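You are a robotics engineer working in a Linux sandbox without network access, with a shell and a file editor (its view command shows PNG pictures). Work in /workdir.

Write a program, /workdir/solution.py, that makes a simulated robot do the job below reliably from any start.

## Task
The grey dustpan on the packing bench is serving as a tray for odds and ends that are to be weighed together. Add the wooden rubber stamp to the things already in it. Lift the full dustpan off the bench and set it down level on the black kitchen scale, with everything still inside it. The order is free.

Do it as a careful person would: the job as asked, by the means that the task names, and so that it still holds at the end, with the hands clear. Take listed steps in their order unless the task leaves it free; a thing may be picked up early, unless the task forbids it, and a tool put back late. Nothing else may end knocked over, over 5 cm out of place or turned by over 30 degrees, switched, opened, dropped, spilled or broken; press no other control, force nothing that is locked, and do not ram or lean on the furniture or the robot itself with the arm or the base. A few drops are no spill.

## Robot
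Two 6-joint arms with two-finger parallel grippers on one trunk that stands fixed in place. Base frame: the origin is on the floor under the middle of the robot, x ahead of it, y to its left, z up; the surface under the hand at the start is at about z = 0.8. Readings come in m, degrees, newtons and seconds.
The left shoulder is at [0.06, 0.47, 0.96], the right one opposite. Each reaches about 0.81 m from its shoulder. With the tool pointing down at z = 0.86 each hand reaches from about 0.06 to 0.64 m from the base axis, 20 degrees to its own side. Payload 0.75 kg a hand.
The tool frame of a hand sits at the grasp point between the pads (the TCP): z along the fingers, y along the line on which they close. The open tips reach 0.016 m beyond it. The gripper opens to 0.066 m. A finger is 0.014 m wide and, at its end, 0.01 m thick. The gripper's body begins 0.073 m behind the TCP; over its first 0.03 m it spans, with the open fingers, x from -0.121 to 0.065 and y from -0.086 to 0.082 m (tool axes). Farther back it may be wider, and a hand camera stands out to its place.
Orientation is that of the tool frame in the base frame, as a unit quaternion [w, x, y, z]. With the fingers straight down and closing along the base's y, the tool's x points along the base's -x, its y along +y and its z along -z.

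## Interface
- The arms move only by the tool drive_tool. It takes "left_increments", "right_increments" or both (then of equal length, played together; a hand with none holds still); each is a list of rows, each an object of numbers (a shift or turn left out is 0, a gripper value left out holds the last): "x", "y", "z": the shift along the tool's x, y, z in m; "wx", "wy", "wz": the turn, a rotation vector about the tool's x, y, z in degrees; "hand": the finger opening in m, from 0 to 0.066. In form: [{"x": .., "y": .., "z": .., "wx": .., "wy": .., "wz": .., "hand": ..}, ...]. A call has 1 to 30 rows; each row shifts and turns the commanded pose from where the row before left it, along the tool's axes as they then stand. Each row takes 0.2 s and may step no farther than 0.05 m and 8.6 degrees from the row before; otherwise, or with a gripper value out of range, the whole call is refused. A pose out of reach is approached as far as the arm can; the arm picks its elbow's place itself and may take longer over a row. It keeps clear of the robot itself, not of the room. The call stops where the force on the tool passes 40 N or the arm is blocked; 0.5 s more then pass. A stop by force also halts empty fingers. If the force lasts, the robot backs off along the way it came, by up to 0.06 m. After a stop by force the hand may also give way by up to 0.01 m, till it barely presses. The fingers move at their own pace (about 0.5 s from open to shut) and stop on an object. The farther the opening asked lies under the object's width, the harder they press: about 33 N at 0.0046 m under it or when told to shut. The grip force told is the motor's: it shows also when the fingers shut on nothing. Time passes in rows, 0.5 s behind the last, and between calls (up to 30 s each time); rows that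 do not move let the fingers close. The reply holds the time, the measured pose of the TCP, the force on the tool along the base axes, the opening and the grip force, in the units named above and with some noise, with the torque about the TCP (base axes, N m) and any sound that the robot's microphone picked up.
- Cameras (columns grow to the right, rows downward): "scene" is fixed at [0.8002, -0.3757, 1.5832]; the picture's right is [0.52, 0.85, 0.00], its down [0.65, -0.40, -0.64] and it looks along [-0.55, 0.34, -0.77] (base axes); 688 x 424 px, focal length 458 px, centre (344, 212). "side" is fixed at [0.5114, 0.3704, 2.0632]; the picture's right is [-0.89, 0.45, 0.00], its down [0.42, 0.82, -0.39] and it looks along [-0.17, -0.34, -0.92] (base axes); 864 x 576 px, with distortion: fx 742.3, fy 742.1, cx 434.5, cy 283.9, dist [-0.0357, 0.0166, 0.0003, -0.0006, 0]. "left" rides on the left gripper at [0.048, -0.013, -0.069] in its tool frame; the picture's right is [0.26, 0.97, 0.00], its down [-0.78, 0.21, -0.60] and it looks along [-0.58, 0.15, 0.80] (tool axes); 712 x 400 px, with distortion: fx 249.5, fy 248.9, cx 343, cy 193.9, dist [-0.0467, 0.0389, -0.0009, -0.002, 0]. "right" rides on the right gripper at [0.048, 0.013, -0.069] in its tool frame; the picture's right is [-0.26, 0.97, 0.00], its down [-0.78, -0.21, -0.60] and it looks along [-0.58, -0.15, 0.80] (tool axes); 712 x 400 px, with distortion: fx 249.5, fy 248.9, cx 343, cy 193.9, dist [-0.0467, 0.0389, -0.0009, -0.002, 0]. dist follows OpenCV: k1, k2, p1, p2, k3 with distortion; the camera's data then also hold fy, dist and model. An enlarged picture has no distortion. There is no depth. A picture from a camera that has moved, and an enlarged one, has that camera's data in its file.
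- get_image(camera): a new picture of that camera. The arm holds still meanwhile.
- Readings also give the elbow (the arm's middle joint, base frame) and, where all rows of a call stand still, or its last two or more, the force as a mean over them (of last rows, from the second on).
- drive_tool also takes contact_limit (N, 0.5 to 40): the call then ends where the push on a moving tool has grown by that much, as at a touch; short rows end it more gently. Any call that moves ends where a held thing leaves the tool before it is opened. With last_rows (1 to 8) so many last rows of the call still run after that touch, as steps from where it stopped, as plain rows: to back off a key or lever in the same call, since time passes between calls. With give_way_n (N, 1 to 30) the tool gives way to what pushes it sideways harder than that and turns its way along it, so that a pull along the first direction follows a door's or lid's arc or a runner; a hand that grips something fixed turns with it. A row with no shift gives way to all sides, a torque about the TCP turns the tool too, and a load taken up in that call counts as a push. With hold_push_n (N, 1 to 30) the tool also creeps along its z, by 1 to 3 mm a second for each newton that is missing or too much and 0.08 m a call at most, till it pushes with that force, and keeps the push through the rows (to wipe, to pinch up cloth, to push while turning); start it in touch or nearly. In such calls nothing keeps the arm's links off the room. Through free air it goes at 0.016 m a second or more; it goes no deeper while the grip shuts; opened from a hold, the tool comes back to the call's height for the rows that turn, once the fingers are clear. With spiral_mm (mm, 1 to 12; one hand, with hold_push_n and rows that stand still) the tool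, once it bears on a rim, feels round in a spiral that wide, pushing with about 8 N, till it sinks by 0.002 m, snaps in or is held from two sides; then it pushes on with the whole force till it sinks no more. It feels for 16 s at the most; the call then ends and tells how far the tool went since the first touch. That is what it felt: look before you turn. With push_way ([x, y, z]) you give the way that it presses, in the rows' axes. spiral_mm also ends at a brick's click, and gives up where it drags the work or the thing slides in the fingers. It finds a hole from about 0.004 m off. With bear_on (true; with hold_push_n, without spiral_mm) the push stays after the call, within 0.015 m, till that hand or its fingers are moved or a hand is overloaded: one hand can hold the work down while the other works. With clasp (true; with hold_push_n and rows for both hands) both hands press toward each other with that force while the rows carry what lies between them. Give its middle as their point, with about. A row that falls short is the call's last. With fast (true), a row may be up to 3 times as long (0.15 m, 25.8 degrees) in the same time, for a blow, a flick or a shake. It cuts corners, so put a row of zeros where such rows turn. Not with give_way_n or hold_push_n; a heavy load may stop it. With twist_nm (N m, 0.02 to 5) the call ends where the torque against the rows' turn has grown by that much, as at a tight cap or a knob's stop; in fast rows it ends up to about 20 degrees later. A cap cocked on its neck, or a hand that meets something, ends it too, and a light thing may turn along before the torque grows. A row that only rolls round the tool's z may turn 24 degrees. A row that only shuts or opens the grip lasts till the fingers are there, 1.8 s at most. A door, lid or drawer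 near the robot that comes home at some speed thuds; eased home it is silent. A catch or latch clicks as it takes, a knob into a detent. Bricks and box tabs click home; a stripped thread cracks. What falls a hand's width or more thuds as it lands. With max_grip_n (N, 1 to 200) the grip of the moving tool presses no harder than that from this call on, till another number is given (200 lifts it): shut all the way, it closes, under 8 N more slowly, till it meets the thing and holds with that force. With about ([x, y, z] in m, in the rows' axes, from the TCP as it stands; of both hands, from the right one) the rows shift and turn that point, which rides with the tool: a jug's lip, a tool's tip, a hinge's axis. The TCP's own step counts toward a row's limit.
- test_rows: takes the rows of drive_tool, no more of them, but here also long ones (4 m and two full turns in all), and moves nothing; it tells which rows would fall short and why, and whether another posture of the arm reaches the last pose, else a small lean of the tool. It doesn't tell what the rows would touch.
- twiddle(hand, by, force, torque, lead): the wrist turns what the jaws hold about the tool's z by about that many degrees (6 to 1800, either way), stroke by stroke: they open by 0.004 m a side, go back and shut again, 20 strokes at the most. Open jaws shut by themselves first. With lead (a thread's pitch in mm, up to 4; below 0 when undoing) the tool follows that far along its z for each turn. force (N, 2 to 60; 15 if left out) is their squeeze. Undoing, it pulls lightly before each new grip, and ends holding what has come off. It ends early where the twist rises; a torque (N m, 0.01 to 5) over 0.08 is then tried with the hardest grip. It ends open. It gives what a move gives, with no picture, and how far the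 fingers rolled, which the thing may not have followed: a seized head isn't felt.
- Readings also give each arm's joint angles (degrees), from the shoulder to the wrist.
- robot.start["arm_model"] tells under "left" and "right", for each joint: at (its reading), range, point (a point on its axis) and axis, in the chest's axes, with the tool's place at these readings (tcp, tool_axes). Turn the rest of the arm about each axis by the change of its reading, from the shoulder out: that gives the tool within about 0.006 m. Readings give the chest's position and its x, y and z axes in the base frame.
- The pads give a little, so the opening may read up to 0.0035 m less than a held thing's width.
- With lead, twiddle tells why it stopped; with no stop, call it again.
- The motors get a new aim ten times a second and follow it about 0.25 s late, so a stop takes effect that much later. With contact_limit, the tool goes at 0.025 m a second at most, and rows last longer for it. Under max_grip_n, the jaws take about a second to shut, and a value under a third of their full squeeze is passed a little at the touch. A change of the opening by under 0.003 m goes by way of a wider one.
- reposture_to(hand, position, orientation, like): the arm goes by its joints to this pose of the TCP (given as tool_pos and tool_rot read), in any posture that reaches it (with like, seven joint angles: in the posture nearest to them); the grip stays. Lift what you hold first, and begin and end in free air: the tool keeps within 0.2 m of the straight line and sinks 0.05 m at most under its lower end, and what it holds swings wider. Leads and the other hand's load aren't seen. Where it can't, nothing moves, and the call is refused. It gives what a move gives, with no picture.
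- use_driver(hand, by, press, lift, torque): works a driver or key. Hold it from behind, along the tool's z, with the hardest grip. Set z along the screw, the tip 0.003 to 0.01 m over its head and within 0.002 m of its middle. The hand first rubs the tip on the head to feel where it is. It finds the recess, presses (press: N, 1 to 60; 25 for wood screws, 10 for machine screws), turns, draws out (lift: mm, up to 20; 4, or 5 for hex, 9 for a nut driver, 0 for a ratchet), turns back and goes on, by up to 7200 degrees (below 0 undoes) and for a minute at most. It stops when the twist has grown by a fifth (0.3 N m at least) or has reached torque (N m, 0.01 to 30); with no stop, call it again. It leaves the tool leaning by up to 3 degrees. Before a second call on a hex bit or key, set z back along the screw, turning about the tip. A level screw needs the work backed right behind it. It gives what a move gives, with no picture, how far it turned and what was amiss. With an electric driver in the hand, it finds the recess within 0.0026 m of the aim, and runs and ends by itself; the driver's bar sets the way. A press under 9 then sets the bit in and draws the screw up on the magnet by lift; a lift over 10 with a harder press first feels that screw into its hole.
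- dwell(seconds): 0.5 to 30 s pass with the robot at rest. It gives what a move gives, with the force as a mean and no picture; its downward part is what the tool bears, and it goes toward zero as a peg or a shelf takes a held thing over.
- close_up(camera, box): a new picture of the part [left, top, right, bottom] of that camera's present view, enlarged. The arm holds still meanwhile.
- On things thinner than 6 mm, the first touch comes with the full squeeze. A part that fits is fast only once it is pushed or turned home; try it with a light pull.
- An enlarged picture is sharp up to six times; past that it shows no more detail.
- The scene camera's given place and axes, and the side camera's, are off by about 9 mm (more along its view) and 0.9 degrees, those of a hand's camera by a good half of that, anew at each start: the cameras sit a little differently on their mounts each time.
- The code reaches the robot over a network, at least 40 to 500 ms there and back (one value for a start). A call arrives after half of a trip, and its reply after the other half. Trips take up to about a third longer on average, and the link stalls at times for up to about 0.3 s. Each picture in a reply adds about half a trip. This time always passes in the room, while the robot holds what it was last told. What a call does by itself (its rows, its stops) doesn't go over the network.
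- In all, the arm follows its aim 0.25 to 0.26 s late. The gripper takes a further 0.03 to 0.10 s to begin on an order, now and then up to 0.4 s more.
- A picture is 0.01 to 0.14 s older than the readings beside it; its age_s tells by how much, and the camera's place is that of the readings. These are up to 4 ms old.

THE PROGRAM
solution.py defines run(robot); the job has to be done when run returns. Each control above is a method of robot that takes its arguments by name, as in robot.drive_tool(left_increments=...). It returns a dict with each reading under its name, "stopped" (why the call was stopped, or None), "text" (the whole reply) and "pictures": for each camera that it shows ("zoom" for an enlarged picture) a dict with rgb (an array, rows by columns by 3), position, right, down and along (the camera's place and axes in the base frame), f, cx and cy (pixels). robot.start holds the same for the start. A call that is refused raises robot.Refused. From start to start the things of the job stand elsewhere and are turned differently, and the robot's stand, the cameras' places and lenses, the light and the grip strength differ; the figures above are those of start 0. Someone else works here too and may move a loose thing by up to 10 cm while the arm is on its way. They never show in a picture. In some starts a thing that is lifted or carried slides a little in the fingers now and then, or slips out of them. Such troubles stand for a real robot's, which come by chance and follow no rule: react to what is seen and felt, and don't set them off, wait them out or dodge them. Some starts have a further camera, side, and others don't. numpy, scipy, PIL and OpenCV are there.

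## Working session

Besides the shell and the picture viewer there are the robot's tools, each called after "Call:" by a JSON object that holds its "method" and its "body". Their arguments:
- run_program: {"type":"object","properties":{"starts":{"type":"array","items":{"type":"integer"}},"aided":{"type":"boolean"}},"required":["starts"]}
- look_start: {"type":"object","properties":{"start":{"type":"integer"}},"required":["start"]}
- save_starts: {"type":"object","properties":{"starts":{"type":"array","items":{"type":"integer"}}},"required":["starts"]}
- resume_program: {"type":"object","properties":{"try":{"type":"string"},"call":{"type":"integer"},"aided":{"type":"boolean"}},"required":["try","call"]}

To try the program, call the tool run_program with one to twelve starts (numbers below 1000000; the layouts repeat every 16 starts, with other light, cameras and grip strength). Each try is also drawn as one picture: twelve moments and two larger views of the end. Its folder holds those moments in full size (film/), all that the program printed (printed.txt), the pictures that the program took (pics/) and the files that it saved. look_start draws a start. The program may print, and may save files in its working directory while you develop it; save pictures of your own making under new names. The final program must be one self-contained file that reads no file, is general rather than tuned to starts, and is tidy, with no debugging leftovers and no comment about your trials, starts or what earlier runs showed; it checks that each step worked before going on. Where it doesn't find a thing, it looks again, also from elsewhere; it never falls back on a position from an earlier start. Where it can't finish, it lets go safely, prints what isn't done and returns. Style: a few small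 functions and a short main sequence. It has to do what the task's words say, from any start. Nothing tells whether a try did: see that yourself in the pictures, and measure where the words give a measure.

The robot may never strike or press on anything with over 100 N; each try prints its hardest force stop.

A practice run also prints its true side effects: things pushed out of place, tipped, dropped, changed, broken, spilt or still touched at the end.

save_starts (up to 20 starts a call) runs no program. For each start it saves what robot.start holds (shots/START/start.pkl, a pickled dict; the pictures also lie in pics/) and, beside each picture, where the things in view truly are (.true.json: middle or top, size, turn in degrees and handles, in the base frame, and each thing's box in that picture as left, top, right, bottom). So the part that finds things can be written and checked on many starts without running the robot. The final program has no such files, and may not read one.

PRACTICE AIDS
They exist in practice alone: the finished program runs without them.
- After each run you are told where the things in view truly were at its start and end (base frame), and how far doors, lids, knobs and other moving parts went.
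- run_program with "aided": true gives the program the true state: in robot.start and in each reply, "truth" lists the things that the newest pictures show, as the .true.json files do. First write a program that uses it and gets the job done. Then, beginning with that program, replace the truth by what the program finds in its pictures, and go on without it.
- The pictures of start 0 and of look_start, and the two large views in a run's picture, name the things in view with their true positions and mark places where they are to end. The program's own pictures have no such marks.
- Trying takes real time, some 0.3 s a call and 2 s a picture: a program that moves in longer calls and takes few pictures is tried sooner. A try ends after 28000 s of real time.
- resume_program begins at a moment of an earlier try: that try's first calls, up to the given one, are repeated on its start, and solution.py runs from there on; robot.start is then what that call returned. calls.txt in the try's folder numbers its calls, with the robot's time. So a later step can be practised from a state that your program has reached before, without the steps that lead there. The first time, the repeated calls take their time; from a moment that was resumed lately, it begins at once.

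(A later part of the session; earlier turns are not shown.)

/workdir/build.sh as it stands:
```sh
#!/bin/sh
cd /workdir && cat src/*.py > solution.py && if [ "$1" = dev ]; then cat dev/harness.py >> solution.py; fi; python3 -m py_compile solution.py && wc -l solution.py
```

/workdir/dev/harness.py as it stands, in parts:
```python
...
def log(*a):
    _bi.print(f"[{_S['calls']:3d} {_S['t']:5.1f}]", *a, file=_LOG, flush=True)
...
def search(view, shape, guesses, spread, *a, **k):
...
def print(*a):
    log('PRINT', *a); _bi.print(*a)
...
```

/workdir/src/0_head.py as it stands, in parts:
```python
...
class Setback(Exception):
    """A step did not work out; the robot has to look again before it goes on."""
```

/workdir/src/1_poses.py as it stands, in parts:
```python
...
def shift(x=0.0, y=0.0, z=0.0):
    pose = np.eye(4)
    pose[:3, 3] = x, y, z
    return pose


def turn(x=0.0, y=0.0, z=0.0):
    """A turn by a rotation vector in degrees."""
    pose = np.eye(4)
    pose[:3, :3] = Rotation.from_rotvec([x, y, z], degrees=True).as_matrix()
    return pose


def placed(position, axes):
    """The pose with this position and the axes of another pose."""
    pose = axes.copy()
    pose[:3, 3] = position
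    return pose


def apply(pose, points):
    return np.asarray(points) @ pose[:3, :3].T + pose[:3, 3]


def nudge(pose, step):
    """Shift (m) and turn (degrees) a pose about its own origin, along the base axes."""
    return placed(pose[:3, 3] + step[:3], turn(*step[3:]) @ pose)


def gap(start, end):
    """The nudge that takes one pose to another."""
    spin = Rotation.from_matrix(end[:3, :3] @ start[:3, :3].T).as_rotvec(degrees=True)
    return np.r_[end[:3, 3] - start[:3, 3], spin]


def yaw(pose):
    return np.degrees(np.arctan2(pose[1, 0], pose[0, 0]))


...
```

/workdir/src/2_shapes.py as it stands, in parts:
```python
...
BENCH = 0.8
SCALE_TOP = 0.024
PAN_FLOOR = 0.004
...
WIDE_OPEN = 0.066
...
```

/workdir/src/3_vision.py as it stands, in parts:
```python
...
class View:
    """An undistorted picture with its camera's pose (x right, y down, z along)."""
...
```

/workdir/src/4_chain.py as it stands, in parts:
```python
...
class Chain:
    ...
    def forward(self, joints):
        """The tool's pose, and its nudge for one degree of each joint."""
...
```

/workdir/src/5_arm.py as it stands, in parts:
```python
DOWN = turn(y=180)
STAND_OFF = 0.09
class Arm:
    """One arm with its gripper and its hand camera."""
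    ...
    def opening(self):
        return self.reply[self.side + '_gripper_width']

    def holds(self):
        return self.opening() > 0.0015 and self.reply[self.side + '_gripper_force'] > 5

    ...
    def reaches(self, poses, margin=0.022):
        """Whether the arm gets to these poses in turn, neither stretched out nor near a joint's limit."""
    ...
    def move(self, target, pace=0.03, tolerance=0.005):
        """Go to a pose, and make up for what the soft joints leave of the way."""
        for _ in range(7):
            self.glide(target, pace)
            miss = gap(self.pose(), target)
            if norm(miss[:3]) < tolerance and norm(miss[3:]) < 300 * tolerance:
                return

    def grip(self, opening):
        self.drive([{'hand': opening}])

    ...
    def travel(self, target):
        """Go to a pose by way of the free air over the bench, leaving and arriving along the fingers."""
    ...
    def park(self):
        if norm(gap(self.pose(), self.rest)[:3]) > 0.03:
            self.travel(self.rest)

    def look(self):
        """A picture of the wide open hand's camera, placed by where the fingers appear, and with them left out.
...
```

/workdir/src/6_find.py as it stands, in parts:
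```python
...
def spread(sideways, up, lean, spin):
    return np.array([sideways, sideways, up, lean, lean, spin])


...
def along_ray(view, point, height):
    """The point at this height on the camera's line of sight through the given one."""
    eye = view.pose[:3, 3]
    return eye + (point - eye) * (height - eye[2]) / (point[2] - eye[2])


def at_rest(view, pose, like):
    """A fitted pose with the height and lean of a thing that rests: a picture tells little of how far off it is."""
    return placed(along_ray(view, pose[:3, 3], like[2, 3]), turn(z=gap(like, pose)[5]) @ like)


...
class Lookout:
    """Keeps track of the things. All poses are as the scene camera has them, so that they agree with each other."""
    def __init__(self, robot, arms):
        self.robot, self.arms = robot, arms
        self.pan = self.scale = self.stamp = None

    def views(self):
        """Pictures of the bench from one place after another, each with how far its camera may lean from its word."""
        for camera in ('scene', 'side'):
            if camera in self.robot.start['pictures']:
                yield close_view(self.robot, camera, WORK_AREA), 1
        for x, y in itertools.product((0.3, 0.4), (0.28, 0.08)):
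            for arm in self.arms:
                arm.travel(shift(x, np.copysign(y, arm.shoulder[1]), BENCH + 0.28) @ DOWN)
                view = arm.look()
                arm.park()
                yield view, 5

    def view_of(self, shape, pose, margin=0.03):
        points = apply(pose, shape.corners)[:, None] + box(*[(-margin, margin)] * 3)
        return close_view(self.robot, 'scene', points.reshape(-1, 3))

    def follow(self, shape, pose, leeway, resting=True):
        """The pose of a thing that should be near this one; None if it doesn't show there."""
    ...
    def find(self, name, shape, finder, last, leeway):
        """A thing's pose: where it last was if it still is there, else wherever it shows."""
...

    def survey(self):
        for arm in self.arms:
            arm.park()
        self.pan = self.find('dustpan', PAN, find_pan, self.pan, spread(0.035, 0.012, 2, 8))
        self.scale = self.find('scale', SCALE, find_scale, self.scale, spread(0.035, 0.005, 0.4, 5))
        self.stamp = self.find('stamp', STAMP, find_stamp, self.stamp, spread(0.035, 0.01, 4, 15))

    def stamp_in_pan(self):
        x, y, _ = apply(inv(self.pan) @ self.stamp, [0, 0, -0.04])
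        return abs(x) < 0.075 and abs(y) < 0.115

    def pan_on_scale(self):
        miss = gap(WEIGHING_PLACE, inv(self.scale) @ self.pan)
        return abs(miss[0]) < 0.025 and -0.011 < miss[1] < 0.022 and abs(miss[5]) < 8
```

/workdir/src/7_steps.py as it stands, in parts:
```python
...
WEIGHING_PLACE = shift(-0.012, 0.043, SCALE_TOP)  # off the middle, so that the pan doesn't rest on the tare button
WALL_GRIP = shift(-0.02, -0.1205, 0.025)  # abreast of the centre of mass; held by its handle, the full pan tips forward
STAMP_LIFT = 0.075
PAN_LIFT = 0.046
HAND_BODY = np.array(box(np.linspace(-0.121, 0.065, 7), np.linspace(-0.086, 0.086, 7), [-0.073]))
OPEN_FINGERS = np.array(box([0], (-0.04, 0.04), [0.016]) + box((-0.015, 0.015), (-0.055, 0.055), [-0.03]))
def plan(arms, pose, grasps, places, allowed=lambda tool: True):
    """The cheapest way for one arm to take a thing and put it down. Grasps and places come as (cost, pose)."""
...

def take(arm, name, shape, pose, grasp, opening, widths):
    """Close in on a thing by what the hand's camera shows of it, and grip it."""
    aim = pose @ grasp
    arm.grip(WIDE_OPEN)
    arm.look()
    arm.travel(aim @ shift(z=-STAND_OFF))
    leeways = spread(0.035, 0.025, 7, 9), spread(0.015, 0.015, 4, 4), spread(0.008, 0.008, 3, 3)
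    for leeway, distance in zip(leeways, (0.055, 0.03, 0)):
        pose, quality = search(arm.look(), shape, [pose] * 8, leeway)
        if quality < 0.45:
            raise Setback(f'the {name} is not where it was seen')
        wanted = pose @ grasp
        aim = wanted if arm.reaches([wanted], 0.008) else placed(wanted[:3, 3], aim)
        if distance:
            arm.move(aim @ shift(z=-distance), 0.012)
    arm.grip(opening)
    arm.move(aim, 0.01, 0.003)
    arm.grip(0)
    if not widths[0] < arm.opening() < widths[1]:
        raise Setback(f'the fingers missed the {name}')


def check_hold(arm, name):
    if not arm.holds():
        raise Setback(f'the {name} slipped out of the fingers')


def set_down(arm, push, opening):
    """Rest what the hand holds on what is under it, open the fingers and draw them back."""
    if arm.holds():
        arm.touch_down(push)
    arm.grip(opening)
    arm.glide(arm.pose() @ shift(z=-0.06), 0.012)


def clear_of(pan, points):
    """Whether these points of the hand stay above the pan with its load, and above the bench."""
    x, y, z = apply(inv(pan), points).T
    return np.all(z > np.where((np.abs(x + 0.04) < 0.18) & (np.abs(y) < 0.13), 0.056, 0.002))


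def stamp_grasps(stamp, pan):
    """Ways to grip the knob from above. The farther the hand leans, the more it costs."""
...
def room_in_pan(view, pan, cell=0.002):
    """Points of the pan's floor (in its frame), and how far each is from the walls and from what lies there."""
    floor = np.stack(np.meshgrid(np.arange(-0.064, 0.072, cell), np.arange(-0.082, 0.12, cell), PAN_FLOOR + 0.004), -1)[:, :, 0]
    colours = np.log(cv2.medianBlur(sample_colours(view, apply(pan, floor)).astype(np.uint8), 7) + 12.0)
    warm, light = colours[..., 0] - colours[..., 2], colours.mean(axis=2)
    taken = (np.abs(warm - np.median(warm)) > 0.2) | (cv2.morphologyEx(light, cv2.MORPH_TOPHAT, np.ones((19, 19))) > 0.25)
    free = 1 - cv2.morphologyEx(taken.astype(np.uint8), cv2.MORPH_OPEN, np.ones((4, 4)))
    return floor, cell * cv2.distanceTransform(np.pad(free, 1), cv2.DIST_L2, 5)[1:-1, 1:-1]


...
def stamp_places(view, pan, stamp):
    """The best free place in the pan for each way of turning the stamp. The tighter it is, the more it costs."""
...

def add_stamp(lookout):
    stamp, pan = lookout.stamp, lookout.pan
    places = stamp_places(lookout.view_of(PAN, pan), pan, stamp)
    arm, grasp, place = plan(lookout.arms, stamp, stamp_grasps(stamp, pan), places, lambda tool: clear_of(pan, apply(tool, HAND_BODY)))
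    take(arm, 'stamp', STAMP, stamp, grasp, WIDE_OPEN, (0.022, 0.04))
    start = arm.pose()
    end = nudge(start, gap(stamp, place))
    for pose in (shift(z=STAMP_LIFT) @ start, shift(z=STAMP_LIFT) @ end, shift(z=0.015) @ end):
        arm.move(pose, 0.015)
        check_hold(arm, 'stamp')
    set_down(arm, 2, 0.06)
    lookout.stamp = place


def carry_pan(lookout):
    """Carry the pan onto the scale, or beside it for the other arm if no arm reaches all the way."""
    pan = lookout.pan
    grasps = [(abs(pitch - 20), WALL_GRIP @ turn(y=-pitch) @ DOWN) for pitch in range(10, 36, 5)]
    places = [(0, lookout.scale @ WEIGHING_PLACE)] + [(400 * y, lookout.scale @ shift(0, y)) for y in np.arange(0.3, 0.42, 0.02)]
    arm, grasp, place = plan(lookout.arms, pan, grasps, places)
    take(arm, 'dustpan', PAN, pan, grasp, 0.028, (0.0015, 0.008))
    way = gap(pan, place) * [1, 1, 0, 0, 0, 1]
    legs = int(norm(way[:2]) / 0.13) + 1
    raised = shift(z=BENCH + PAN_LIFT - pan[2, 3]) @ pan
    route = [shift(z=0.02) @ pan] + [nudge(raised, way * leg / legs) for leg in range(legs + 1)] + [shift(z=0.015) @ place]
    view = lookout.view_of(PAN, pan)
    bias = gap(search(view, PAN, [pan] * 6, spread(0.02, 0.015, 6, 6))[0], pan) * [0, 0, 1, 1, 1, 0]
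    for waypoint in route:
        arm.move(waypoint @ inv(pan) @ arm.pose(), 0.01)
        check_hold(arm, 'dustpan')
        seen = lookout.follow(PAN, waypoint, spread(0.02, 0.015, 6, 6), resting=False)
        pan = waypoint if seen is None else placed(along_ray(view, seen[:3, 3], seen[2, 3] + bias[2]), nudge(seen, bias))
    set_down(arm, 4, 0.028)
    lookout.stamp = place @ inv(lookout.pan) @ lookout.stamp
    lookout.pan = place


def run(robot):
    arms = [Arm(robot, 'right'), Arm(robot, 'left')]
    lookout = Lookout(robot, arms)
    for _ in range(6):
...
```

```bash
cd /workdir; python3 - <<'E'
import re
p='src/7_steps.py'; s=open(p).read()
s=s.replace("""WALL_GRIP = shift(-0.02, -0.1205, 0.025)  # abreast of the centre of mass; held by its handle, the full pan tips forward
STAMP_LIFT = 0.075
PAN_LIFT = 0.046
""","""STAMP_LIFT = 0.075
PAN_LIFT = 0.055
""")
s=s.replace('''def take(arm, name, shape, pose, grasp, opening, widths):
    """Close in on a thing by what the hand's camera shows of it, and grip it."""
    aim = pose @ grasp
    arm.grip(WIDE_OPEN)
    arm.look()
    arm.travel(aim @ shift(z=-STAND_OFF))
    leeways = spread(0.035, 0.025, 7, 9), spread(0.015, 0.015, 4, 4), spread(0.008, 0.008, 3, 3)
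    for leeway, distance in zip(leeways, (0.055, 0.03, 0)):
        pose, quality = search(arm.look(), shape, [pose] * 8, leeway)
        if quality < 0.45:
            raise Setback(f'the {name} is not where it was seen')
        wanted = pose @ grasp
        aim = wanted if arm.reaches([wanted], 0.008) else placed(wanted[:3, 3], aim)
        if distance:
            arm.move(aim @ shift(z=-distance), 0.012)
    arm.grip(opening)
''','''def take(arm, name, shape, pose, grasp, last_look, opening, widths):
    """Close in on a thing by what the hand's camera shows of it, and grip it."""
    aim = pose @ grasp
    arm.grip(WIDE_OPEN)
    arm.look()
    arm.travel(aim @ shift(z=-last_look - 0.06))
    leeways = spread(0.035, 0.025, 7, 9), spread(0.014, 0.014, 3.5, 3.5), spread(0.007, 0.007, 2.5, 2.5)
    for leeway, distance in zip(leeways, (last_look + 0.025, last_look, None)):
        pose, quality = search(arm.look(), shape, [pose] * 8, leeway)
        if quality < 0.45:
            raise Setback(f'the {name} is not where it was seen')
        wanted = pose @ grasp
        aim = wanted if arm.reaches([wanted], 0.008) else placed(wanted[:3, 3], aim)
        if distance:
            arm.move(aim @ shift(z=-distance), 0.012)
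    arm.grip(opening)
''')
s=s.replace('''    """Points of the pan's floor (in its frame), and how far each is from the walls and from what lies there."""
    floor = np.stack(np.meshgrid(np.arange(-0.064, 0.072, cell), np.arange(-0.082, 0.12, cell), PAN_FLOOR + 0.004), -1)[:, :, 0]
''','''    """Points of the pan's floor (in its frame), and how far each is from the walls and from what lies there.
    The back and the right side are left free for the hand that will carry the pan."""
    floor = np.stack(np.meshgrid(np.arange(-0.044, 0.072, cell), np.arange(-0.076, 0.12, cell), PAN_FLOOR + 0.004), -1)[:, :, 0]
''')
i=s.index('def add_stamp'); s=s[:i]+'''def add_stamp(lookout):
    stamp, pan = lookout.stamp, lookout.pan
    places = stamp_places(lookout.view_of(PAN, pan), pan, stamp)
    arm, grasp, place = plan(lookout.arms, stamp, stamp_grasps(stamp, pan), places, lambda tool: clear_of(pan, apply(tool, HAND_BODY)))
    take(arm, 'stamp', STAMP, stamp, grasp, 0.03, WIDE_OPEN, (0.022, 0.04))
    spot = inv(pan) @ place

    def bring(goal):
        arm.move(nudge(arm.pose(), gap(lookout.stamp, goal)), 0.015)
        lookout.stamp = goal
        check_hold(arm, 'stamp')

    bring(shift(z=STAMP_LIFT) @ stamp)
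    for _ in range(4):
        bring(shift(z=STAMP_LIFT) @ lookout.pan @ spot)
        lookout.update_pan()
        lookout.update_held_stamp()
        if norm(gap(lookout.stamp, lookout.pan @ spot)[:2]) < 0.008:
            break
    bring(shift(z=0.015) @ lookout.pan @ spot)
    set_down(arm, 2, 0.06)
    lookout.stamp = lookout.pan @ spot


def pan_grasps():
    """Ways to grip the back wall beside the handle, near the centre of mass. Held by the handle, the full pan tips forward."""
    return [(abs(lean - 15), shift(-0.0807, -0.04 * side, 0.025) @ turn(z=90 * side) @ turn(y=-lean) @ DOWN)
            for side in (1, -1) for lean in range(5, 26, 5)]


def level(pose, height):
    return shift(*pose[:2, 3], height) @ turn(z=yaw(pose))


def carry_pan(lookout):
    """Carry the pan onto the scale, or beside it for the other arm if no arm reaches all the way."""
    start, load = lookout.pan, inv(lookout.pan) @ lookout.stamp
    places = [(0, lookout.scale @ WEIGHING_PLACE)] + [(400 * y, lookout.scale @ shift(0, y)) for y in np.arange(0.3, 0.42, 0.02)]
    arm, grasp, place = plan(lookout.arms, start, pan_grasps(), places)
    spot = inv(lookout.scale) @ place
    take(arm, 'dustpan', PAN, start, grasp, 0.06, 0.024, (0.0015, 0.008))
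    bias = lookout.update_gripped_pan()

    def bring(goal):
        arm.move(goal @ inv(lookout.pan) @ arm.pose(), 0.01)
        lookout.pan, lookout.stamp = goal, goal @ load
        check_hold(arm, 'dustpan')
        lookout.update_held_pan(bias)

    bring(level(lookout.pan, start[2, 3] + 0.02))
    bring(level(lookout.pan, BENCH + PAN_LIFT))
    for _ in range(8):
        if norm(gap(lookout.pan, lookout.scale)[:2]) > 0.2:
            lookout.update_scale()
        way = gap(lookout.pan, lookout.scale @ spot)
        if norm(way[:2]) < 0.015:
            break
        bring(level(nudge(lookout.pan, way * min(1, 0.13 / norm(way[:2]))), BENCH + PAN_LIFT))
    bring(shift(z=0.015) @ lookout.scale @ spot)
    set_down(arm, 4, 0.026)
    lookout.pan, lookout.stamp = lookout.scale @ spot, lookout.scale @ spot @ load


def run(robot):
    arms = [Arm(robot, 'right'), Arm(robot, 'left')]
    lookout = Lookout(robot, arms)
    for _ in range(9):
        try:
            lookout.survey()
            if not lookout.stamp_in_pan():
                add_stamp(lookout)
            elif not lookout.pan_on_scale():
                carry_pan(lookout)
            else:
                print('Done: the dustpan is on the scale, with the stamp in it.')
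                return
        except Setback as setback:
            print(f'Looking again, since {setback}.')
            for arm in arms:
                if arm.pose()[2, 3] < BENCH + 0.2:
                    set_down(arm, 3, min(arm.opening() + 0.026, WIDE_OPEN))
    print('Not done.')
'''
open(p,'w').write(s)
p='src/6_find.py'; s=open(p).read()
s=s.replace('''            for arm in self.arms:
                arm.travel(shift(x''','''            for arm in [] if any(arm.holds() for arm in self.arms) else self.arms:
                arm.travel(shift(x''')
i=s.index('    def survey'); j=s.index('    def stamp_in_pan')
s=s[:i]+'''    def update_scale(self):
        self.scale = self.find('scale', SCALE, find_scale, self.scale, spread(0.035, 0.005, 0.4, 5))

    def update_pan(self):
        self.pan = self.find('dustpan', PAN, find_pan, self.pan, spread(0.035, 0.012, 2, 8))

    def update_held_stamp(self):
        seen = self.follow(STAMP, self.stamp, spread(0.035, 0.01, 6, 15))
        self.stamp = self.stamp if seen is None else seen

    def update_gripped_pan(self):
        """See where the grip has left the pan. It still rests, so this also tells the camera's error in depth and lean."""
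        seen = self.follow(PAN, self.pan, spread(0.035, 0.015, 6, 8), resting=False)
        if seen is None:
            return np.zeros(6)
        self.pan = at_rest(self.scene, seen, self.pan)
        return gap(seen, self.pan) * [0, 0, 1, 1, 1, 0]

    def update_held_pan(self, bias):
        seen = self.follow(PAN, self.pan, spread(0.02, 0.015, 6, 6), resting=False)
        if seen is not None:
            self.pan = placed(along_ray(self.scene, seen[:3, 3], seen[2, 3] + bias[2]), nudge(seen, bias))

    def survey(self):
        """With the arms out of the way, find all three things."""
        for arm in self.arms:
            arm.park()
        self.update_pan()
        self.update_scale()
        over_scale = np.all(np.abs((inv(self.scale) @ self.pan)[:2, 3]) < SCALE.corners.max(axis=0)[:2])
        self.pan = at_rest(self.scene, self.pan, shift(z=BENCH + SCALE_TOP * over_scale) @ turn(z=yaw(self.pan)))
        self.stamp = self.find('stamp', STAMP, find_stamp, self.stamp, spread(0.035, 0.01, 4, 15))

'''+s[j:]
s=s.replace('''        self.robot, self.arms = robot, arms
''','''        self.robot, self.arms, self.scene = robot, arms, View(robot.start['pictures']['scene'])
''')
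open(p,'w').write(s)
E
./build.sh dev; cat dev/t8.py
```

```text
927 solution.py
exec(open('/workdir/dev/lib.py').read())
class R: pass
for s in map(int,sys.argv[1:]):
    st=load(f'shots/{s}/start.pkl'); tp=shot_truth(s); r=R(); r.start=st
    arms=[Arm(r,'right'),Arm(r,'left')]
    v=View(st['pictures']['scene']); t=time.time()
    pan=find_pan(v,1); stamp=find_stamp(v,1); scale=find_scale(v,1); t1=time.time()
    places=stamp_places(v,pan,stamp)
    arm,g,pl=plan(arms,stamp,stamp_grasps(stamp,pan),places,lambda tool: clear_of(pan, apply(tool, HAND_BODY)))
    q=inv(pan)@pl; t2=time.time()
    line=f'{s} {t1-t:.0f}s {t2-t1:.0f}s spots {len(wooden_spots(v))} stamp err {gap(tp["stamp"],stamp)[:3]*1e3//1} {arm.side} tilt {tilt(stamp@g@DOWN):.0f} twist {arm.twist(stamp@g):.0f} {arm.twist(pl@g):.0f} at {q[:2,3]} yaw {yaw(q):.0f} costs {min(c for c,_ in places):.0f}..{max(c for c,_ in places):.0f}'
    if scale is None: scale=tp['scale']; line+=' NOSCALE'
    try:
        arm,g,pl=plan(arms,pan,pan_grasps(),[(0,scale@WEIGHING_PLACE)]); line+=f' | pan {arm.side} {gap(DOWN,g)[3:].round()}'
    except Setback as e: line+=str(e)
    print(line,flush=True)
```

Call:
{"method": "run_program", "body": {"starts": [4,11,10], "aided": true}}

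```text
start 4: the program ran to its end; ended at 363 s after 197 calls; force stops 0; side effects: none; picture: runs/010_start4/film.png
truly, at the start (base frame, m): rubber stamp middle [0.442, 0.011, 0.839], turned -22.0 degrees; dustpan top [0.45, 0.187, 0.805], turned 0.0 degrees; dustpan middle [0.412, 0.187, 0.832], turned 0.0 degrees; kitchen scale pan top [0.425, -0.232, 0.824], turned 0.0 degrees; empty tape core middle [0.45, 0.248, 0.828], turned -90.0 degrees; kitchen scale middle [0.425, -0.25, 0.812], turned 0.0 degrees; marker pen middle [0.475, 0.137, 0.813], turned -90.0 degrees; kitchen scale tare button middle [0.503, -0.356, 0.825], slid to -0.0 (shut 0.0, open 0.002); this way up label middle [0.598, -0.103, 0.801], turned -90.0 degrees; fragile label middle [0.598, 0.003, 0.801], turned -90.0 degrees; packing slip middle [0.61, -0.262, 0.8]; label backing sheet middle [0.635, -0.05, 0.8], turned -90.0 degrees; sponge middle [0.62, 0.39, 0.816]; checked label middle [0.671, -0.103, 0.801], turned -90.0 degrees; heavy label middle [0.671, 0.003, 0.801], turned -90.0 degrees
truly, at the end (base frame, m): rubber stamp middle [0.423, -0.223, 0.867], turned -91.0 degrees; dustpan top [0.414, -0.202, 0.829], turned 2.0 degrees; dustpan middle [0.376, -0.203, 0.856], turned 2.0 degrees; kitchen scale pan top [0.425, -0.232, 0.824], turned 0.0 degrees; kitchen scale tare button middle [0.503, -0.356, 0.825], slid to -0.0 (shut 0.0, open 0.002); marker pen middle [0.446, -0.248, 0.836], turned -90.0 degrees; kitchen scale middle [0.425, -0.25, 0.812], turned 0.0 degrees
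truly, parts that move: kitchen scale tare button slides from 0 (shut) to 2 (open) mm: -0 at the start, -0 to -0 on the way, -0 at the end; top desk pedestal drawer slides from 0 (shut) to 455 (open) mm: 0 at the start, 0 to 0 on the way, 0 at the end
Looking again, since the right arm was stopped: stopped in row 7 (right hand): the held thing left the tool; the commanded pose is now the measured one.
Looking again, since the right arm was stopped: stopped in row 1 (right hand): the held thing left the tool; the commanded pose is now the measured one.
Looking again, since the dustpan slipped out of the fingers.
Done: the dustpan is on the scale, with the stamp in it.

start 11: the program ran to its end; ended at 363 s after 195 calls; force stops 0; side effects: none; picture: runs/010_start11/film.png
truly, at the start (base frame, m): rubber stamp middle [0.368, -0.072, 0.839], turned 10.0 degrees; dustpan top [0.4, 0.187, 0.805], turned 0.0 degrees; dustpan middle [0.362, 0.187, 0.832], turned 0.0 degrees; kitchen scale pan top [0.375, -0.232, 0.824], turned 0.0 degrees; empty tape core middle [0.4, 0.248, 0.828], turned -90.0 degrees; marker pen middle [0.425, 0.137, 0.813], turned -90.0 degrees; kitchen scale middle [0.375, -0.25, 0.812], turned 0.0 degrees; this way up label middle [0.548, -0.103, 0.801], turned -90.0 degrees; fragile label middle [0.548, 0.003, 0.801], turned -90.0 degrees; label backing sheet middle [0.585, -0.05, 0.8], turned -90.0 degrees; kitchen scale tare button middle [0.453, -0.356, 0.825], slid to -0.0 (shut 0.0, open 0.002); sponge middle [0.57, 0.39, 0.816]; packing slip middle [0.56, -0.262, 0.8]; checked label middle [0.621, -0.103, 0.801], turned -90.0 degrees; heavy label middle [0.621, 0.003, 0.801], turned -90.0 degrees; spare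 tape roll middle [0.705, 0.16, 0.824], turned -90.0 degrees
truly, at the end (base frame, m): rubber stamp middle [0.349, -0.24, 0.867], turned 103.0 degrees; dustpan top [0.37, -0.201, 0.829], turned 1.0 degrees; dustpan middle [0.332, -0.201, 0.856], turned 1.0 degrees; kitchen scale pan top [0.375, -0.232, 0.824], turned 0.0 degrees; kitchen scale tare button middle [0.453, -0.356, 0.825], slid to -0.0 (shut 0.0, open 0.002); marker pen middle [0.389, -0.251, 0.836], turned -90.0 degrees; kitchen scale middle [0.375, -0.25, 0.812], turned 0.0 degrees
truly, parts that move: kitchen scale tare button slides from 0 (shut) to 2 (open) mm: -0 at the start, -0 to -0 on the way, -0 at the end
Done: the dustpan is on the scale, with the stamp in it.

start 10: the program ran to its end; ended at 144 s after 88 calls; force stops 0; side effects: none; picture: runs/010_start10/film.png
truly, at the start (base frame, m): rubber stamp middle [0.472, -0.15, 0.839], turned 140.0 degrees; dustpan top [0.4, 0.087, 0.805], turned 0.0 degrees; dustpan middle [0.362, 0.087, 0.832], turned 0.0 degrees; kitchen scale pan top [0.375, -0.332, 0.824], turned 0.0 degrees; kitchen scale middle [0.375, -0.35, 0.812], turned 0.0 degrees; empty tape core middle [0.4, 0.147, 0.828], turned -90.0 degrees; kitchen scale tare button middle [0.453, -0.456, 0.825], slid to -0.0 (shut 0.0, open 0.002); marker pen middle [0.425, 0.037, 0.813], turned -90.0 degrees; packing slip middle [0.56, -0.362, 0.8]; this way up label middle [0.548, -0.203, 0.801], turned -90.0 degrees; label backing sheet middle [0.585, -0.15, 0.8], turned -90.0 degrees; checked label middle [0.621, -0.203, 0.801], turned -90.0 degrees; packing slip middle [0.56, -0.525, 0.8]; fragile label middle [0.548, -0.097, 0.801], turned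 -90.0 degrees; heavy label middle [0.621, -0.097, 0.801], turned -90.0 degrees; sponge middle [0.57, 0.29, 0.816]
truly, at the end (base frame, m): rubber stamp middle [0.348, -0.337, 0.867], turned 92.0 degrees; dustpan top [0.362, -0.311, 0.829], turned 0.0 degrees; dustpan middle [0.324, -0.311, 0.856], turned 0.0 degrees; kitchen scale pan top [0.375, -0.332, 0.824], turned 0.0 degrees; marker pen middle [0.375, -0.362, 0.836], turned -91.0 degrees; kitchen scale middle [0.375, -0.35, 0.812], turned 0.0 degrees; kitchen scale tare button middle [0.453, -0.456, 0.825], slid to -0.0 (shut 0.0, open 0.002); empty tape core middle [0.359, -0.252, 0.852], turned -90.0 degrees
truly, parts that move: kitchen scale tare button slides from 0 (shut) to 2 (open) mm: -0 at the start, -0 to -0 on the way, -0 at the end; top desk pedestal drawer slides from 0 (shut) to 455 (open) mm: 0 at the start, 0 to 0 on the way, 0 at the end
Done: the dustpan is on the scale, with the stamp in it.
```

```bash
cd /workdir; cat > dev/lg.sh <<'E'
#!/bin/sh
# compact log: lg.sh run from to
awk -v a=$2 -v b=$3 '{n=substr($0,2,3)+0} n>=a && n<=b' /workdir/runs/$1/log.txt | grep -v "fit other" | sed -e 's/ z\[[^]]*\]//' -e 's/ F=\[[^,]*,[^,]*,/ Fz/' -e 's/ [0-9.]*s TRUE/ T/' -e 's/  */ /g' -e 's/(the readings are.*//' -e 's/; the commanded pose.*//' -e 's/0\.0*\([0-9]\{3,4\}\)/&/g' | cut -c1-${4:-170}
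E
chmod +x dev/lg.sh; dev/lg.sh 010_start4 40 200 | grep -v "fit scale\|fit stamp\|240 -470\|240 470\|grip 0.066"
```

```text
[ 40 80.0] plan left tool (373 226 825 | -11.7 -11.8 -89.0) -> (352 90 825 | -11.7 -11.8 -89.1) place (433 50 800 | 0.0 0.0 0.3) 0.0s
[ 44 92.7] left move (373 257 941 | -11.7 -11.8 -89.0) n=1 miss=[ 3.3 -1.4 5.1 0. -0.6 -0.3] w=0.0654 g=0.2 Fz 5.7]
[ 45 92.7] fit pan left q=0.79 (448 189 802 | -4.1 4.6 8.9) d[-6 2 2 -4 5 9] T top[0.45, 0.187, 0.805] yaw 0.0 tilt 0 h[0.293, 0.187, 0.849]
[ 46 96.5] left move (367 246 911 | -17.2 -12.0 -79.6) n=1 miss=[-1.2 -2. 0.9 -0.2 -0.1 -0.6] w=0.0654 g=0.1 Fz 6.9]
[ 47 96.5] fit pan left q=0.72 (452 195 800 | -3.9 4.9 9.6) d[ 3 6 -2 0 0 1] T top[0.45, 0.187, 0.805] yaw 0.0 tilt 0 h[0.293, 0.187, 0.849]
[ 48 100.0] left move (369 243 886 | -17.3 -11.7 -78.9) n=1 miss=[ 0.5 0.6 0.1 0.1 -0.1 0.2] w=0.0654 g=0.0 Fz 6.5]
[ 49 100.0] fit pan left q=0.69 (454 194 799 | -4.2 4.0 10.4) d[ 3 -1 -1 0 -1 1] T top[0.45, 0.187, 0.805] yaw 0.0 tilt 0 h[0.293, 0.187, 0.849]
[ 50 103.2] left grip 0.024 moved=[-0.5 0.5 -2.1 0.1 0.3 0.2] w=0.0238 g=0.0 Fz 5.1]
[ 51 105.3] left move (369 221 827 | -16.7 -12.7 -78.2) n=1 miss=[ 0.9 -0.1 1.4 -0.1 0.2 -0. ] w=0.0238 g=0.0 Fz 5.9]
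[ 52 106.4] left grip 0 moved=[ 0. -0.2 -0.8 0. -0.2 -0.1] w=0.0028 g=29.3 Fz 9.5]
[ 53 106.4] fit pan scene q=0.71 (451 188 798 | 0.4 1.3 0.8) d[-3 2 -2 0 1 0] T top[0.448, 0.188, 0.805] yaw 0.0 tilt 0 h[0.292, 0.187, 0.849]
[ 56 111.1] left move (370 221 848 | -16.7 -12.7 -78.3) n=3 miss=[-0.8 1. -0.4 0.1 0.2 -0. ] w=0.0028 g=29.0 Fz -11.7]
[ 57 111.1] fit pan scene q=0.66 (453 188 821 | -1.8 1.5 1.8) d[ 1 1 1 -2 1 1] T top[0.448, 0.189, 0.824] yaw 1.0 tilt 1 h[0.292, 0.188, 0.869]
[ 58 113.8] left move (369 221 880 | -14.7 -11.1 -78.5) n=1 miss=[ 1.2 0.9 0.5 -0.4 -0.2 0.1] w=0.0028 g=29.0 Fz -13.9]
[ 59 113.8] fit pan scene q=0.70 (455 191 853 | 0.3 0.6 2.3) d[ 1 4 -2 0 1 1] T top[0.451, 0.191, 0.858] yaw 1.0 tilt 2 h[0.294, 0.187, 0.9]
[ 62 120.8] left move (350 96 881 | -15.4 -10.6 -80.1) n=2 miss=[-0.4 -1.9 1.3 0. -0. -0. ] w=0.0026 g=28.5 Fz -1.4]
[ 63 120.8] fit pan scene q=0.74 (433 61 848 | 1.5 -0.5 0.8) d[-1 0 -7 2 0 0] T top[0.43, 0.06, 0.857] yaw 0.0 tilt 3 h[0.273, 0.059, 0.9]
[ 65 125.1] left move (349 85 849 | -17.5 -9.9 -80.3) n=1 miss=[-1.7 0.3 -0.6 0.4 0.2 -0.2] w=0.0026 g=28.8 Fz -0.9]
[ 66 125.1] fit pan scene q=0.71 (429 51 813 | 1.7 3.6 0.1) d[-4 1 -2 2 4 0] T top[0.425, 0.051, 0.82] yaw -1.0 tilt 3 h[0.27, 0.051, 0.869]
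[ 68 131.1] after touch TRUE top[0.431, 0.042, 0.806] yaw -2.0 tilt 0 h[0.275, 0.046, 0.85]
[ 68 131.1] left touch moved=[ 6.8 -6. -17.9 -1.3 -1.4 -0.1] w=0.0026 g=28.7 Fz 5.1] 
[ 69 132.6] left grip 0.026 moved=[-1. -0.6 -1.7 -0. 0.3 -0.1] w=0.0258 g=0.0 Fz 3.1]
[ 73 140.2] fit pan scene q=0.77 (433 44 794 | -0.4 1.6 -0.6) d[ 0 -6 -6 0 2 -1] T top[0.431, 0.042, 0.805] yaw -1.0 tilt 0 h[0.275, 0.046, 0.849]
[ 75 140.2] plan right tool (355 3 825 | 11.7 -11.8 88.8) -> (341 -247 849 | 11.8 -11.7 89.8) place (422 -207 824 | 0.0 0.0 0.4) 0.0s
[ 79 154.0] right move (355 -28 941 | 11.7 -11.8 88.8) n=1 miss=[ 1.2 3.4 5.7 0.2 -0.2 0.4] w=0.0659 g=0.1 Fz 6.0]
[ 80 154.0] fit pan right q=0.72 (429 37 803 | 1.7 3.3 -5.8) d[-7 -5 3 2 3 -5] T top[0.431, 0.042, 0.805] yaw -1.0 tilt 0 h[0.275, 0.046, 0.849]
[ 81 157.4] right move (349 -20 913 | 14.9 -11.0 83.1) n=1 miss=[ 0.3 -0. -0.1 -0.1 -0.3 0.5] w=0.0659 g=0.0 Fz 6.2]
[ 82 157.4] fit pan right q=0.66 (433 43 798 | 2.9 1.1 -6.8) d[ 4 6 -5 1 -2 -1] T top[0.431, 0.042, 0.805] yaw -1.0 tilt 0 h[0.275, 0.046, 0.849]
[ 83 161.8] right move (348 -7 880 | 14.0 -13.7 82.3) n=1 miss=[ 0.3 -0.4 -0.7 0.5 0.1 -0.2] w=0.0659 g=0.1 Fz 6.7]
[ 84 161.8] fit pan right q=0.60 (431 40 800 | 2.7 2.1 -5.8) d[-2 -3 2 0 1 1] T top[0.431, 0.042, 0.805] yaw -1.0 tilt 0 h[0.275, 0.046, 0.849]
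[ 85 165.3] right grip 0.024 moved=[-0.6 -0.4 -2.7 -0.1 0.2 0. ] w=0.0241 g=0.1 Fz 3.5]
[ 87 168.1] right move (348 7 826 | 14.7 -12.7 83.2) n=2 miss=[-0. 1.3 0.3 -0.1 -0. -0. ] w=0.0241 g=0.1 Fz 1.8]
[ 88 169.2] right grip 0 moved=[ 0.2 0.4 0. 0.1 -0.1 0.1] w=0.0027 g=28.9 Fz 1.9]
[ 89 169.2] fit pan scene q=0.75 (432 43 795 | -0.8 1.3 -0.9) d[-5 1 -5 -1 1 0] T top[0.43, 0.042, 0.806] yaw -2.0 tilt 1 h[0.273, 0.047, 0.848]
[ 92 174.6] right move (348 9 847 | 14.6 -12.7 83.4) n=3 miss=[-0.2 -0.9 0.1 -0.4 0.3 0. ] w=0.0027 g=29.2 Fz -10.7]
[ 93 174.6] fit pan scene q=0.70 (432 41 818 | -1.3 1.6 -0.9) d[-2 -1 -2 -1 2 0] T top[0.429, 0.041, 0.826] yaw -2.0 tilt 1 h[0.272, 0.047, 0.869]
[ 94 177.6] right move (348 8 878 | 14.6 -12.9 83.4) n=1 miss=[-0.1 0.4 -1. 0.3 -0.1 -0.3] w=0.0027 g=28.9 Fz -13.1]
[ 95 177.6] fit pan scene q=0.75 (430 43 846 | 0.7 0.9 -1.6) d[-5 3 -9 1 1 -1] T top[0.429, 0.042, 0.857] yaw -3.0 tilt 1 h[0.272, 0.048, 0.899]
[ 97 182.3] STOPPED stopped in row 7 (right hand): the held thing left the tool
[ 97 182.3] PRINT Looking again, since the right arm was stopped: stopped in row 7 (right hand): the held thing left the tool
[ 98 183.5] right grip 0.026 moved=[-0.3 0.9 -0.6 -0.1 -0.1 0.1] w=0.0259 g=0.0 Fz -1.4]
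[102 190.3] fit pan scene q=0.65 (449 8 844 | 1.9 -1.0 -0.4) d[ 16 -34 -6 0 -1 1] T top[0.422, 0.029, 0.805] yaw -2.0 tilt 0 h[0.265, 0.034, 0.849]
[104 190.3] plan right tool (344 -21 825 | 11.7 -11.8 89.1) -> (342 -247 849 | 11.8 -11.8 89.7) place (422 -207 824 | 0.0 0.0 0.2) 0.0s
[108 202.7] right move (344 -52 941 | 11.7 -11.8 89.1) n=1 miss=[ 0.2 0.5 2.1 -0.5 0.1 0.2] w=0.0663 g=0.2 Fz 1.6]
[109 202.7] fit pan right q=0.73 (422 28 800 | 2.2 2.2 -5.9) d[-3 9 0 2 2 -6] T top[0.422, 0.029, 0.805] yaw -2.0 tilt 0 h[0.265, 0.034, 0.849]
[110 207.4] right move (339 -30 908 | 14.4 -12.1 83.1) n=1 miss=[ 1.4 2.7 3.2 0.5 -0.5 0.8] w=0.0663 g=0.1 Fz 6.5]
[111 207.4] fit pan right q=0.65 (422 26 800 | 2.5 2.1 -7.2) d[-1 -2 -1 0 0 -1] T top[0.422, 0.029, 0.805] yaw -2.0 tilt 0 h[0.265, 0.034, 0.849]
[112 211.7] right move (337 -23 884 | 14.4 -12.5 81.8) n=1 miss=[ 0.3 0.7 0.3 0. -0.2 -0.3] w=0.0663 g=0.0 Fz 6.6]
[113 211.7] fit pan right q=0.60 (422 26 800 | 2.6 2.1 -6.4) d[0 0 1 0 0 1] T top[0.422, 0.029, 0.805] yaw -2.0 tilt 0 h[0.265, 0.034, 0.849]
[114 215.9] right grip 0.024 moved=[-0.9 -0.5 -2. -0.1 0.1 -0.1] w=0.0243 g=0.1 Fz 3.1]
[116 218.8] right move (338 -6 827 | 14.6 -12.6 82.6) n=2 miss=[-0.8 -0.5 -1.5 -0.1 0.1 0. ] w=0.0243 g=0.1 Fz 3.1]
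[117 219.9] right grip 0 moved=[ 0.4 0.5 0.1 0.2 -0.1 0.3] w=0.0026 g=29.0 Fz 3.4]
[118 219.9] fit pan scene q=0.78 (420 30 794 | -0.6 1.5 -1.5) d[-5 11 -6 -1 2 -1] T top[0.419, 0.029, 0.806] yaw -2.0 tilt 0 h[0.262, 0.036, 0.848]
[121 224.7] right move (338 -6 845 | 14.7 -12.6 83.0) n=3 miss=[-0.7 -0.5 -0.5 -0.4 0.5 -0.2] w=0.0026 g=28.9 Fz -10.1]
[122 224.7] fit pan scene q=0.72 (422 28 816 | -1.3 1.9 -1.7) d[-2 0 -4 -1 2 0] T top[0.419, 0.028, 0.824] yaw -3.0 tilt 0 h[0.262, 0.036, 0.868]
[124 228.8] STOPPED stopped in row 1 (right hand): the held thing left the tool
[124 228.8] PRINT Looking again, since the right arm was stopped: stopped in row 1 (right hand): the held thing left the tool
[125 229.9] right grip 0.026 moved=[ 0. 0.1 0. 0.1 -0.1 -0. ] w=0.0261 g=0.0 Fz -0.7]
[130 237.9] fit pan scene q=0.79 (422 28 797 | -0.7 1.5 -2.0) d[ -4 1 -25 0 1 0] T top[0.418, 0.027, 0.805] yaw -3.0 tilt 0 h[0.262, 0.035, 0.849]
[134 237.9] plan right tool (341 -10 825 | 11.5 -11.9 87.4) -> (341 -247 849 | 11.8 -11.7 89.8) place (422 -207 824 | 0.0 0.0 0.4) 0.0s
[138 261.7] right move (340 -41 941 | 11.5 -11.9 87.4) n=1 miss=[ 0.2 2.7 4.8 0.1 -0.3 0.5] w=0.0660 g=0.2 Fz 6.7]
[139 261.7] fit pan right q=0.72 (416 22 803 | 1.7 3.3 -7.2) d[-7 -5 3 2 3 -5] T top[0.418, 0.027, 0.805] yaw -3.0 tilt 0 h[0.262, 0.035, 0.849]
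[140 265.4] right move (334 -33 913 | 14.7 -11.0 81.7) n=1 miss=[-0.5 1.5 -1.1 0. -0.2 0.1] w=0.0660 g=0.1 Fz 5.4]
[141 265.4] fit pan right q=0.65 (420 29 797 | 2.8 0.9 -8.2) d[ 4 7 -6 1 -2 -1] T top[0.418, 0.027, 0.805] yaw -3.0 tilt 0 h[0.262, 0.035, 0.849]
[142 270.0] right move (334 -18 878 | 13.5 -13.8 81.0) n=1 miss=[-0.9 -0.4 1.2 0.2 0.5 0.1] w=0.0660 g=0.0 Fz 6.1]
[143 270.0] fit pan right q=0.61 (418 24 800 | 2.3 2.2 -7.3) d[-3 -5 3 0 1 1] T top[0.418, 0.027, 0.805] yaw -3.0 tilt 0 h[0.262, 0.035, 0.849]
[144 274.0] right grip 0.024 moved=[-1.6 0.1 -3.6 -0.2 -0.1 -0.2] w=0.0245 g=0.1 Fz 5.3]
[146 276.9] right move (334 -7 827 | 14.3 -12.4 81.7) n=2 miss=[0.4 0.6 0.8 0.2 0.1 0. ] w=0.0245 g=0.0 Fz 2.5]
[147 278.0] right grip 0 moved=[ 0.6 1.1 0.2 0.2 -0.2 -0.1] w=0.0028 g=28.7 Fz 7.2]
[148 278.0] fit pan scene q=0.78 (418 28 793 | 0.1 1.4 -3.0) d[-5 1 -7 0 1 -1] T top[0.417, 0.026, 0.806] yaw -4.0 tilt 0 h[0.261, 0.037, 0.848]
[150 281.9] right move (335 -5 848 | 14.6 -12.7 81.6) n=2 miss=[-2.3 -1.3 -4.1 -0.9 0.8 0.5] w=0.0026 g=29.2 Fz -8.3]
[151 281.9] fit pan scene q=0.76 (418 25 797 | -0.5 1.4 -2.7) d[ -4 -2 -23 0 1 0] T top[0.415, 0.024, 0.805] yaw -4.0 tilt 0 h[0.259, 0.034, 0.85]
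[152 285.2] right move (332 -7 894 | 14.9 -11.8 81.9) n=1 miss=[ 0.5 1.1 1. 0.3 -0.3 -0.1] w=0.0000 g=21.4 Fz -7.9]
[152 285.2] PRINT Looking again, since the dustpan slipped out of the fingers.
[153 286.6] right grip 0.026 moved=[ 0.3 0.2 2.2 0.1 -0.2 -0. ] w=0.0260 g=0.1 Fz -7.3]
[157 293.6] fit pan scene q=0.79 (418 21 802 | -1.3 1.0 -2.5) d[ -4 -2 -53 -1 1 0] T top[0.412, 0.021, 0.805] yaw -4.0 tilt 0 h[0.256, 0.031, 0.849]
[159 293.6] plan right tool (335 -15 825 | 11.4 -12.0 86.9) -> (341 -247 849 | 11.8 -11.8 89.7) place (422 -207 824 | 0.0 0.0 0.3) 0.0s
[163 307.4] right move (333 -46 941 | 11.4 -12.0 86.9) n=1 miss=[ 1.7 3. 7. 0.5 -0.3 0.1] w=0.0657 g=0.0 Fz 6.6]
[164 307.4] fit pan right q=0.71 (410 15 803 | 1.6 3.5 -8.0) d[-7 -6 3 2 3 -5] T top[0.412, 0.021, 0.805] yaw -4.0 tilt 0 h[0.256, 0.031, 0.849]
[165 311.0] right move (328 -38 914 | 14.6 -10.8 80.9) n=1 miss=[-0.4 -0.5 0.8 -0.2 -0.3 0.4] w=0.0657 g=0.1 Fz 6.5]
[166 311.0] fit pan right q=0.65 (414 22 797 | 2.6 1.1 -8.8) d[ 4 7 -6 1 -3 -1] T top[0.412, 0.021, 0.805] yaw -4.0 tilt 0 h[0.256, 0.031, 0.849]
[167 315.3] right move (327 -24 880 | 13.4 -13.5 80.3) n=1 miss=[-1.3 1. -1.3 0.2 0.5 -0.2] w=0.0657 g=0.0 Fz 5.2]
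[168 315.3] fit pan right q=0.61 (412 18 800 | 2.4 2.2 -8.0) d[-2 -4 2 0 1 1] T top[0.412, 0.021, 0.805] yaw -4.0 tilt 0 h[0.256, 0.031, 0.849]
[169 318.6] right grip 0.024 moved=[-0.4 -0.5 -2.4 -0.1 0.2 0. ] w=0.0242 g=0.2 Fz 3.4]
[171 321.5] right move (328 -11 826 | 14.2 -12.5 81.0) n=2 miss=[ 0.9 0.6 -1.4 -0. -0. -0.1] w=0.0242 g=0.0 Fz 0.9]
[172 322.6] right grip 0 moved=[-0.1 0.8 0.4 0. 0.2 -0.1] w=0.0027 g=28.9 Fz 2.6]
[173 322.6] fit pan scene q=0.79 (413 22 795 | -0.3 1.6 -3.6) d[-4 1 -5 0 2 -1] T top[0.411, 0.021, 0.805] yaw -4.0 tilt 0 h[0.255, 0.033, 0.849]
[176 327.7] right move (328 -10 845 | 14.3 -12.4 80.8) n=3 miss=[-1.3 -0.7 -1.1 -0.4 0.4 0.2] w=0.0027 g=29.6 Fz -9.3]
[177 327.7] fit pan scene q=0.73 (413 21 816 | -0.4 1.9 -3.3) d[-3 1 -4 0 2 0] T top[0.409, 0.021, 0.824] yaw -4.0 tilt 0 h[0.253, 0.032, 0.868]
[178 331.0] right move (327 -11 878 | 14.3 -12.1 81.0) n=1 miss=[-0.3 -2.4 -3.7 -0.2 0.3 -1. ] w=0.0027 g=28.5 Fz -13.9]
[179 331.0] fit pan scene q=0.77 (411 18 844 | -0.2 1.9 -4.7) d[ -4 -2 -11 0 2 -1] T top[0.409, 0.017, 0.854] yaw -5.0 tilt 0 h[0.254, 0.032, 0.898]
[182 338.1] right move (333 -147 880 | 14.2 -11.6 83.0) n=2 miss=[ 0.1 -0.6 3.4 0.4 -0.6 0.3] w=0.0027 g=28.6 Fz -5.1]
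[183 338.1] fit pan scene q=0.73 (419 -116 856 | 0.0 1.0 -1.7) d[ 0 -2 1 0 1 0] T top[0.415, -0.114, 0.865] yaw -2.0 tilt 1 h[0.258, -0.108, 0.908]
[184 342.1] right move (335 -242 879 | 14.6 -11.4 85.2) n=1 miss=[-0. 1.5 -0.5 0.5 -0.1 -0.4] w=0.0027 g=29.0 Fz -6.8]
[185 342.1] fit pan scene q=0.74 (425 -205 857 | 5.1 1.2 -2.1) d[ 3 2 2 5 1 -2] T top[0.415, -0.205, 0.86] yaw 0.0 tilt 1 h[0.259, -0.204, 0.905]
[187 345.8] right move (331 -244 860 | 11.2 -7.2 87.3) n=2 miss=[ 0.1 -0.1 1.9 0.1 -0.2 0.2] w=0.0027 g=29.7 Fz 0.2]
[188 345.8] fit pan scene q=0.72 (416 -209 831 | -5.5 2.1 2.3) d[-6 -2 -8 -6 2 2] T top[0.411, -0.207, 0.839] yaw 2.0 tilt 6 h[0.254, -0.208, 0.884]
[190 351.5] after touch TRUE top[0.415, -0.202, 0.834] yaw 2.0 tilt 3 h[0.258, -0.205, 0.878]
[190 351.5] right touch moved=[ 4.1 4.1 -7.3 0.4 -0.4 -0.2] w=0.0027 g=28.6 Fz 6.6] 
[191 352.9] right grip 0.026 moved=[-0.2 -0.7 -1.3 -0.2 -0.1 0.3] w=0.0256 g=0.0 Fz 4.4]
[195 360.3] fit pan scene q=0.72 (422 -203 822 | 0.8 -0.0 1.8) d[ 0 4 -2 1 0 2] T top[0.414, -0.202, 0.829] yaw 2.0 tilt 0 h[0.258, -0.207, 0.873]
[197 360.3] PRINT Done: the dustpan is on the scale, with the stamp in it.
```

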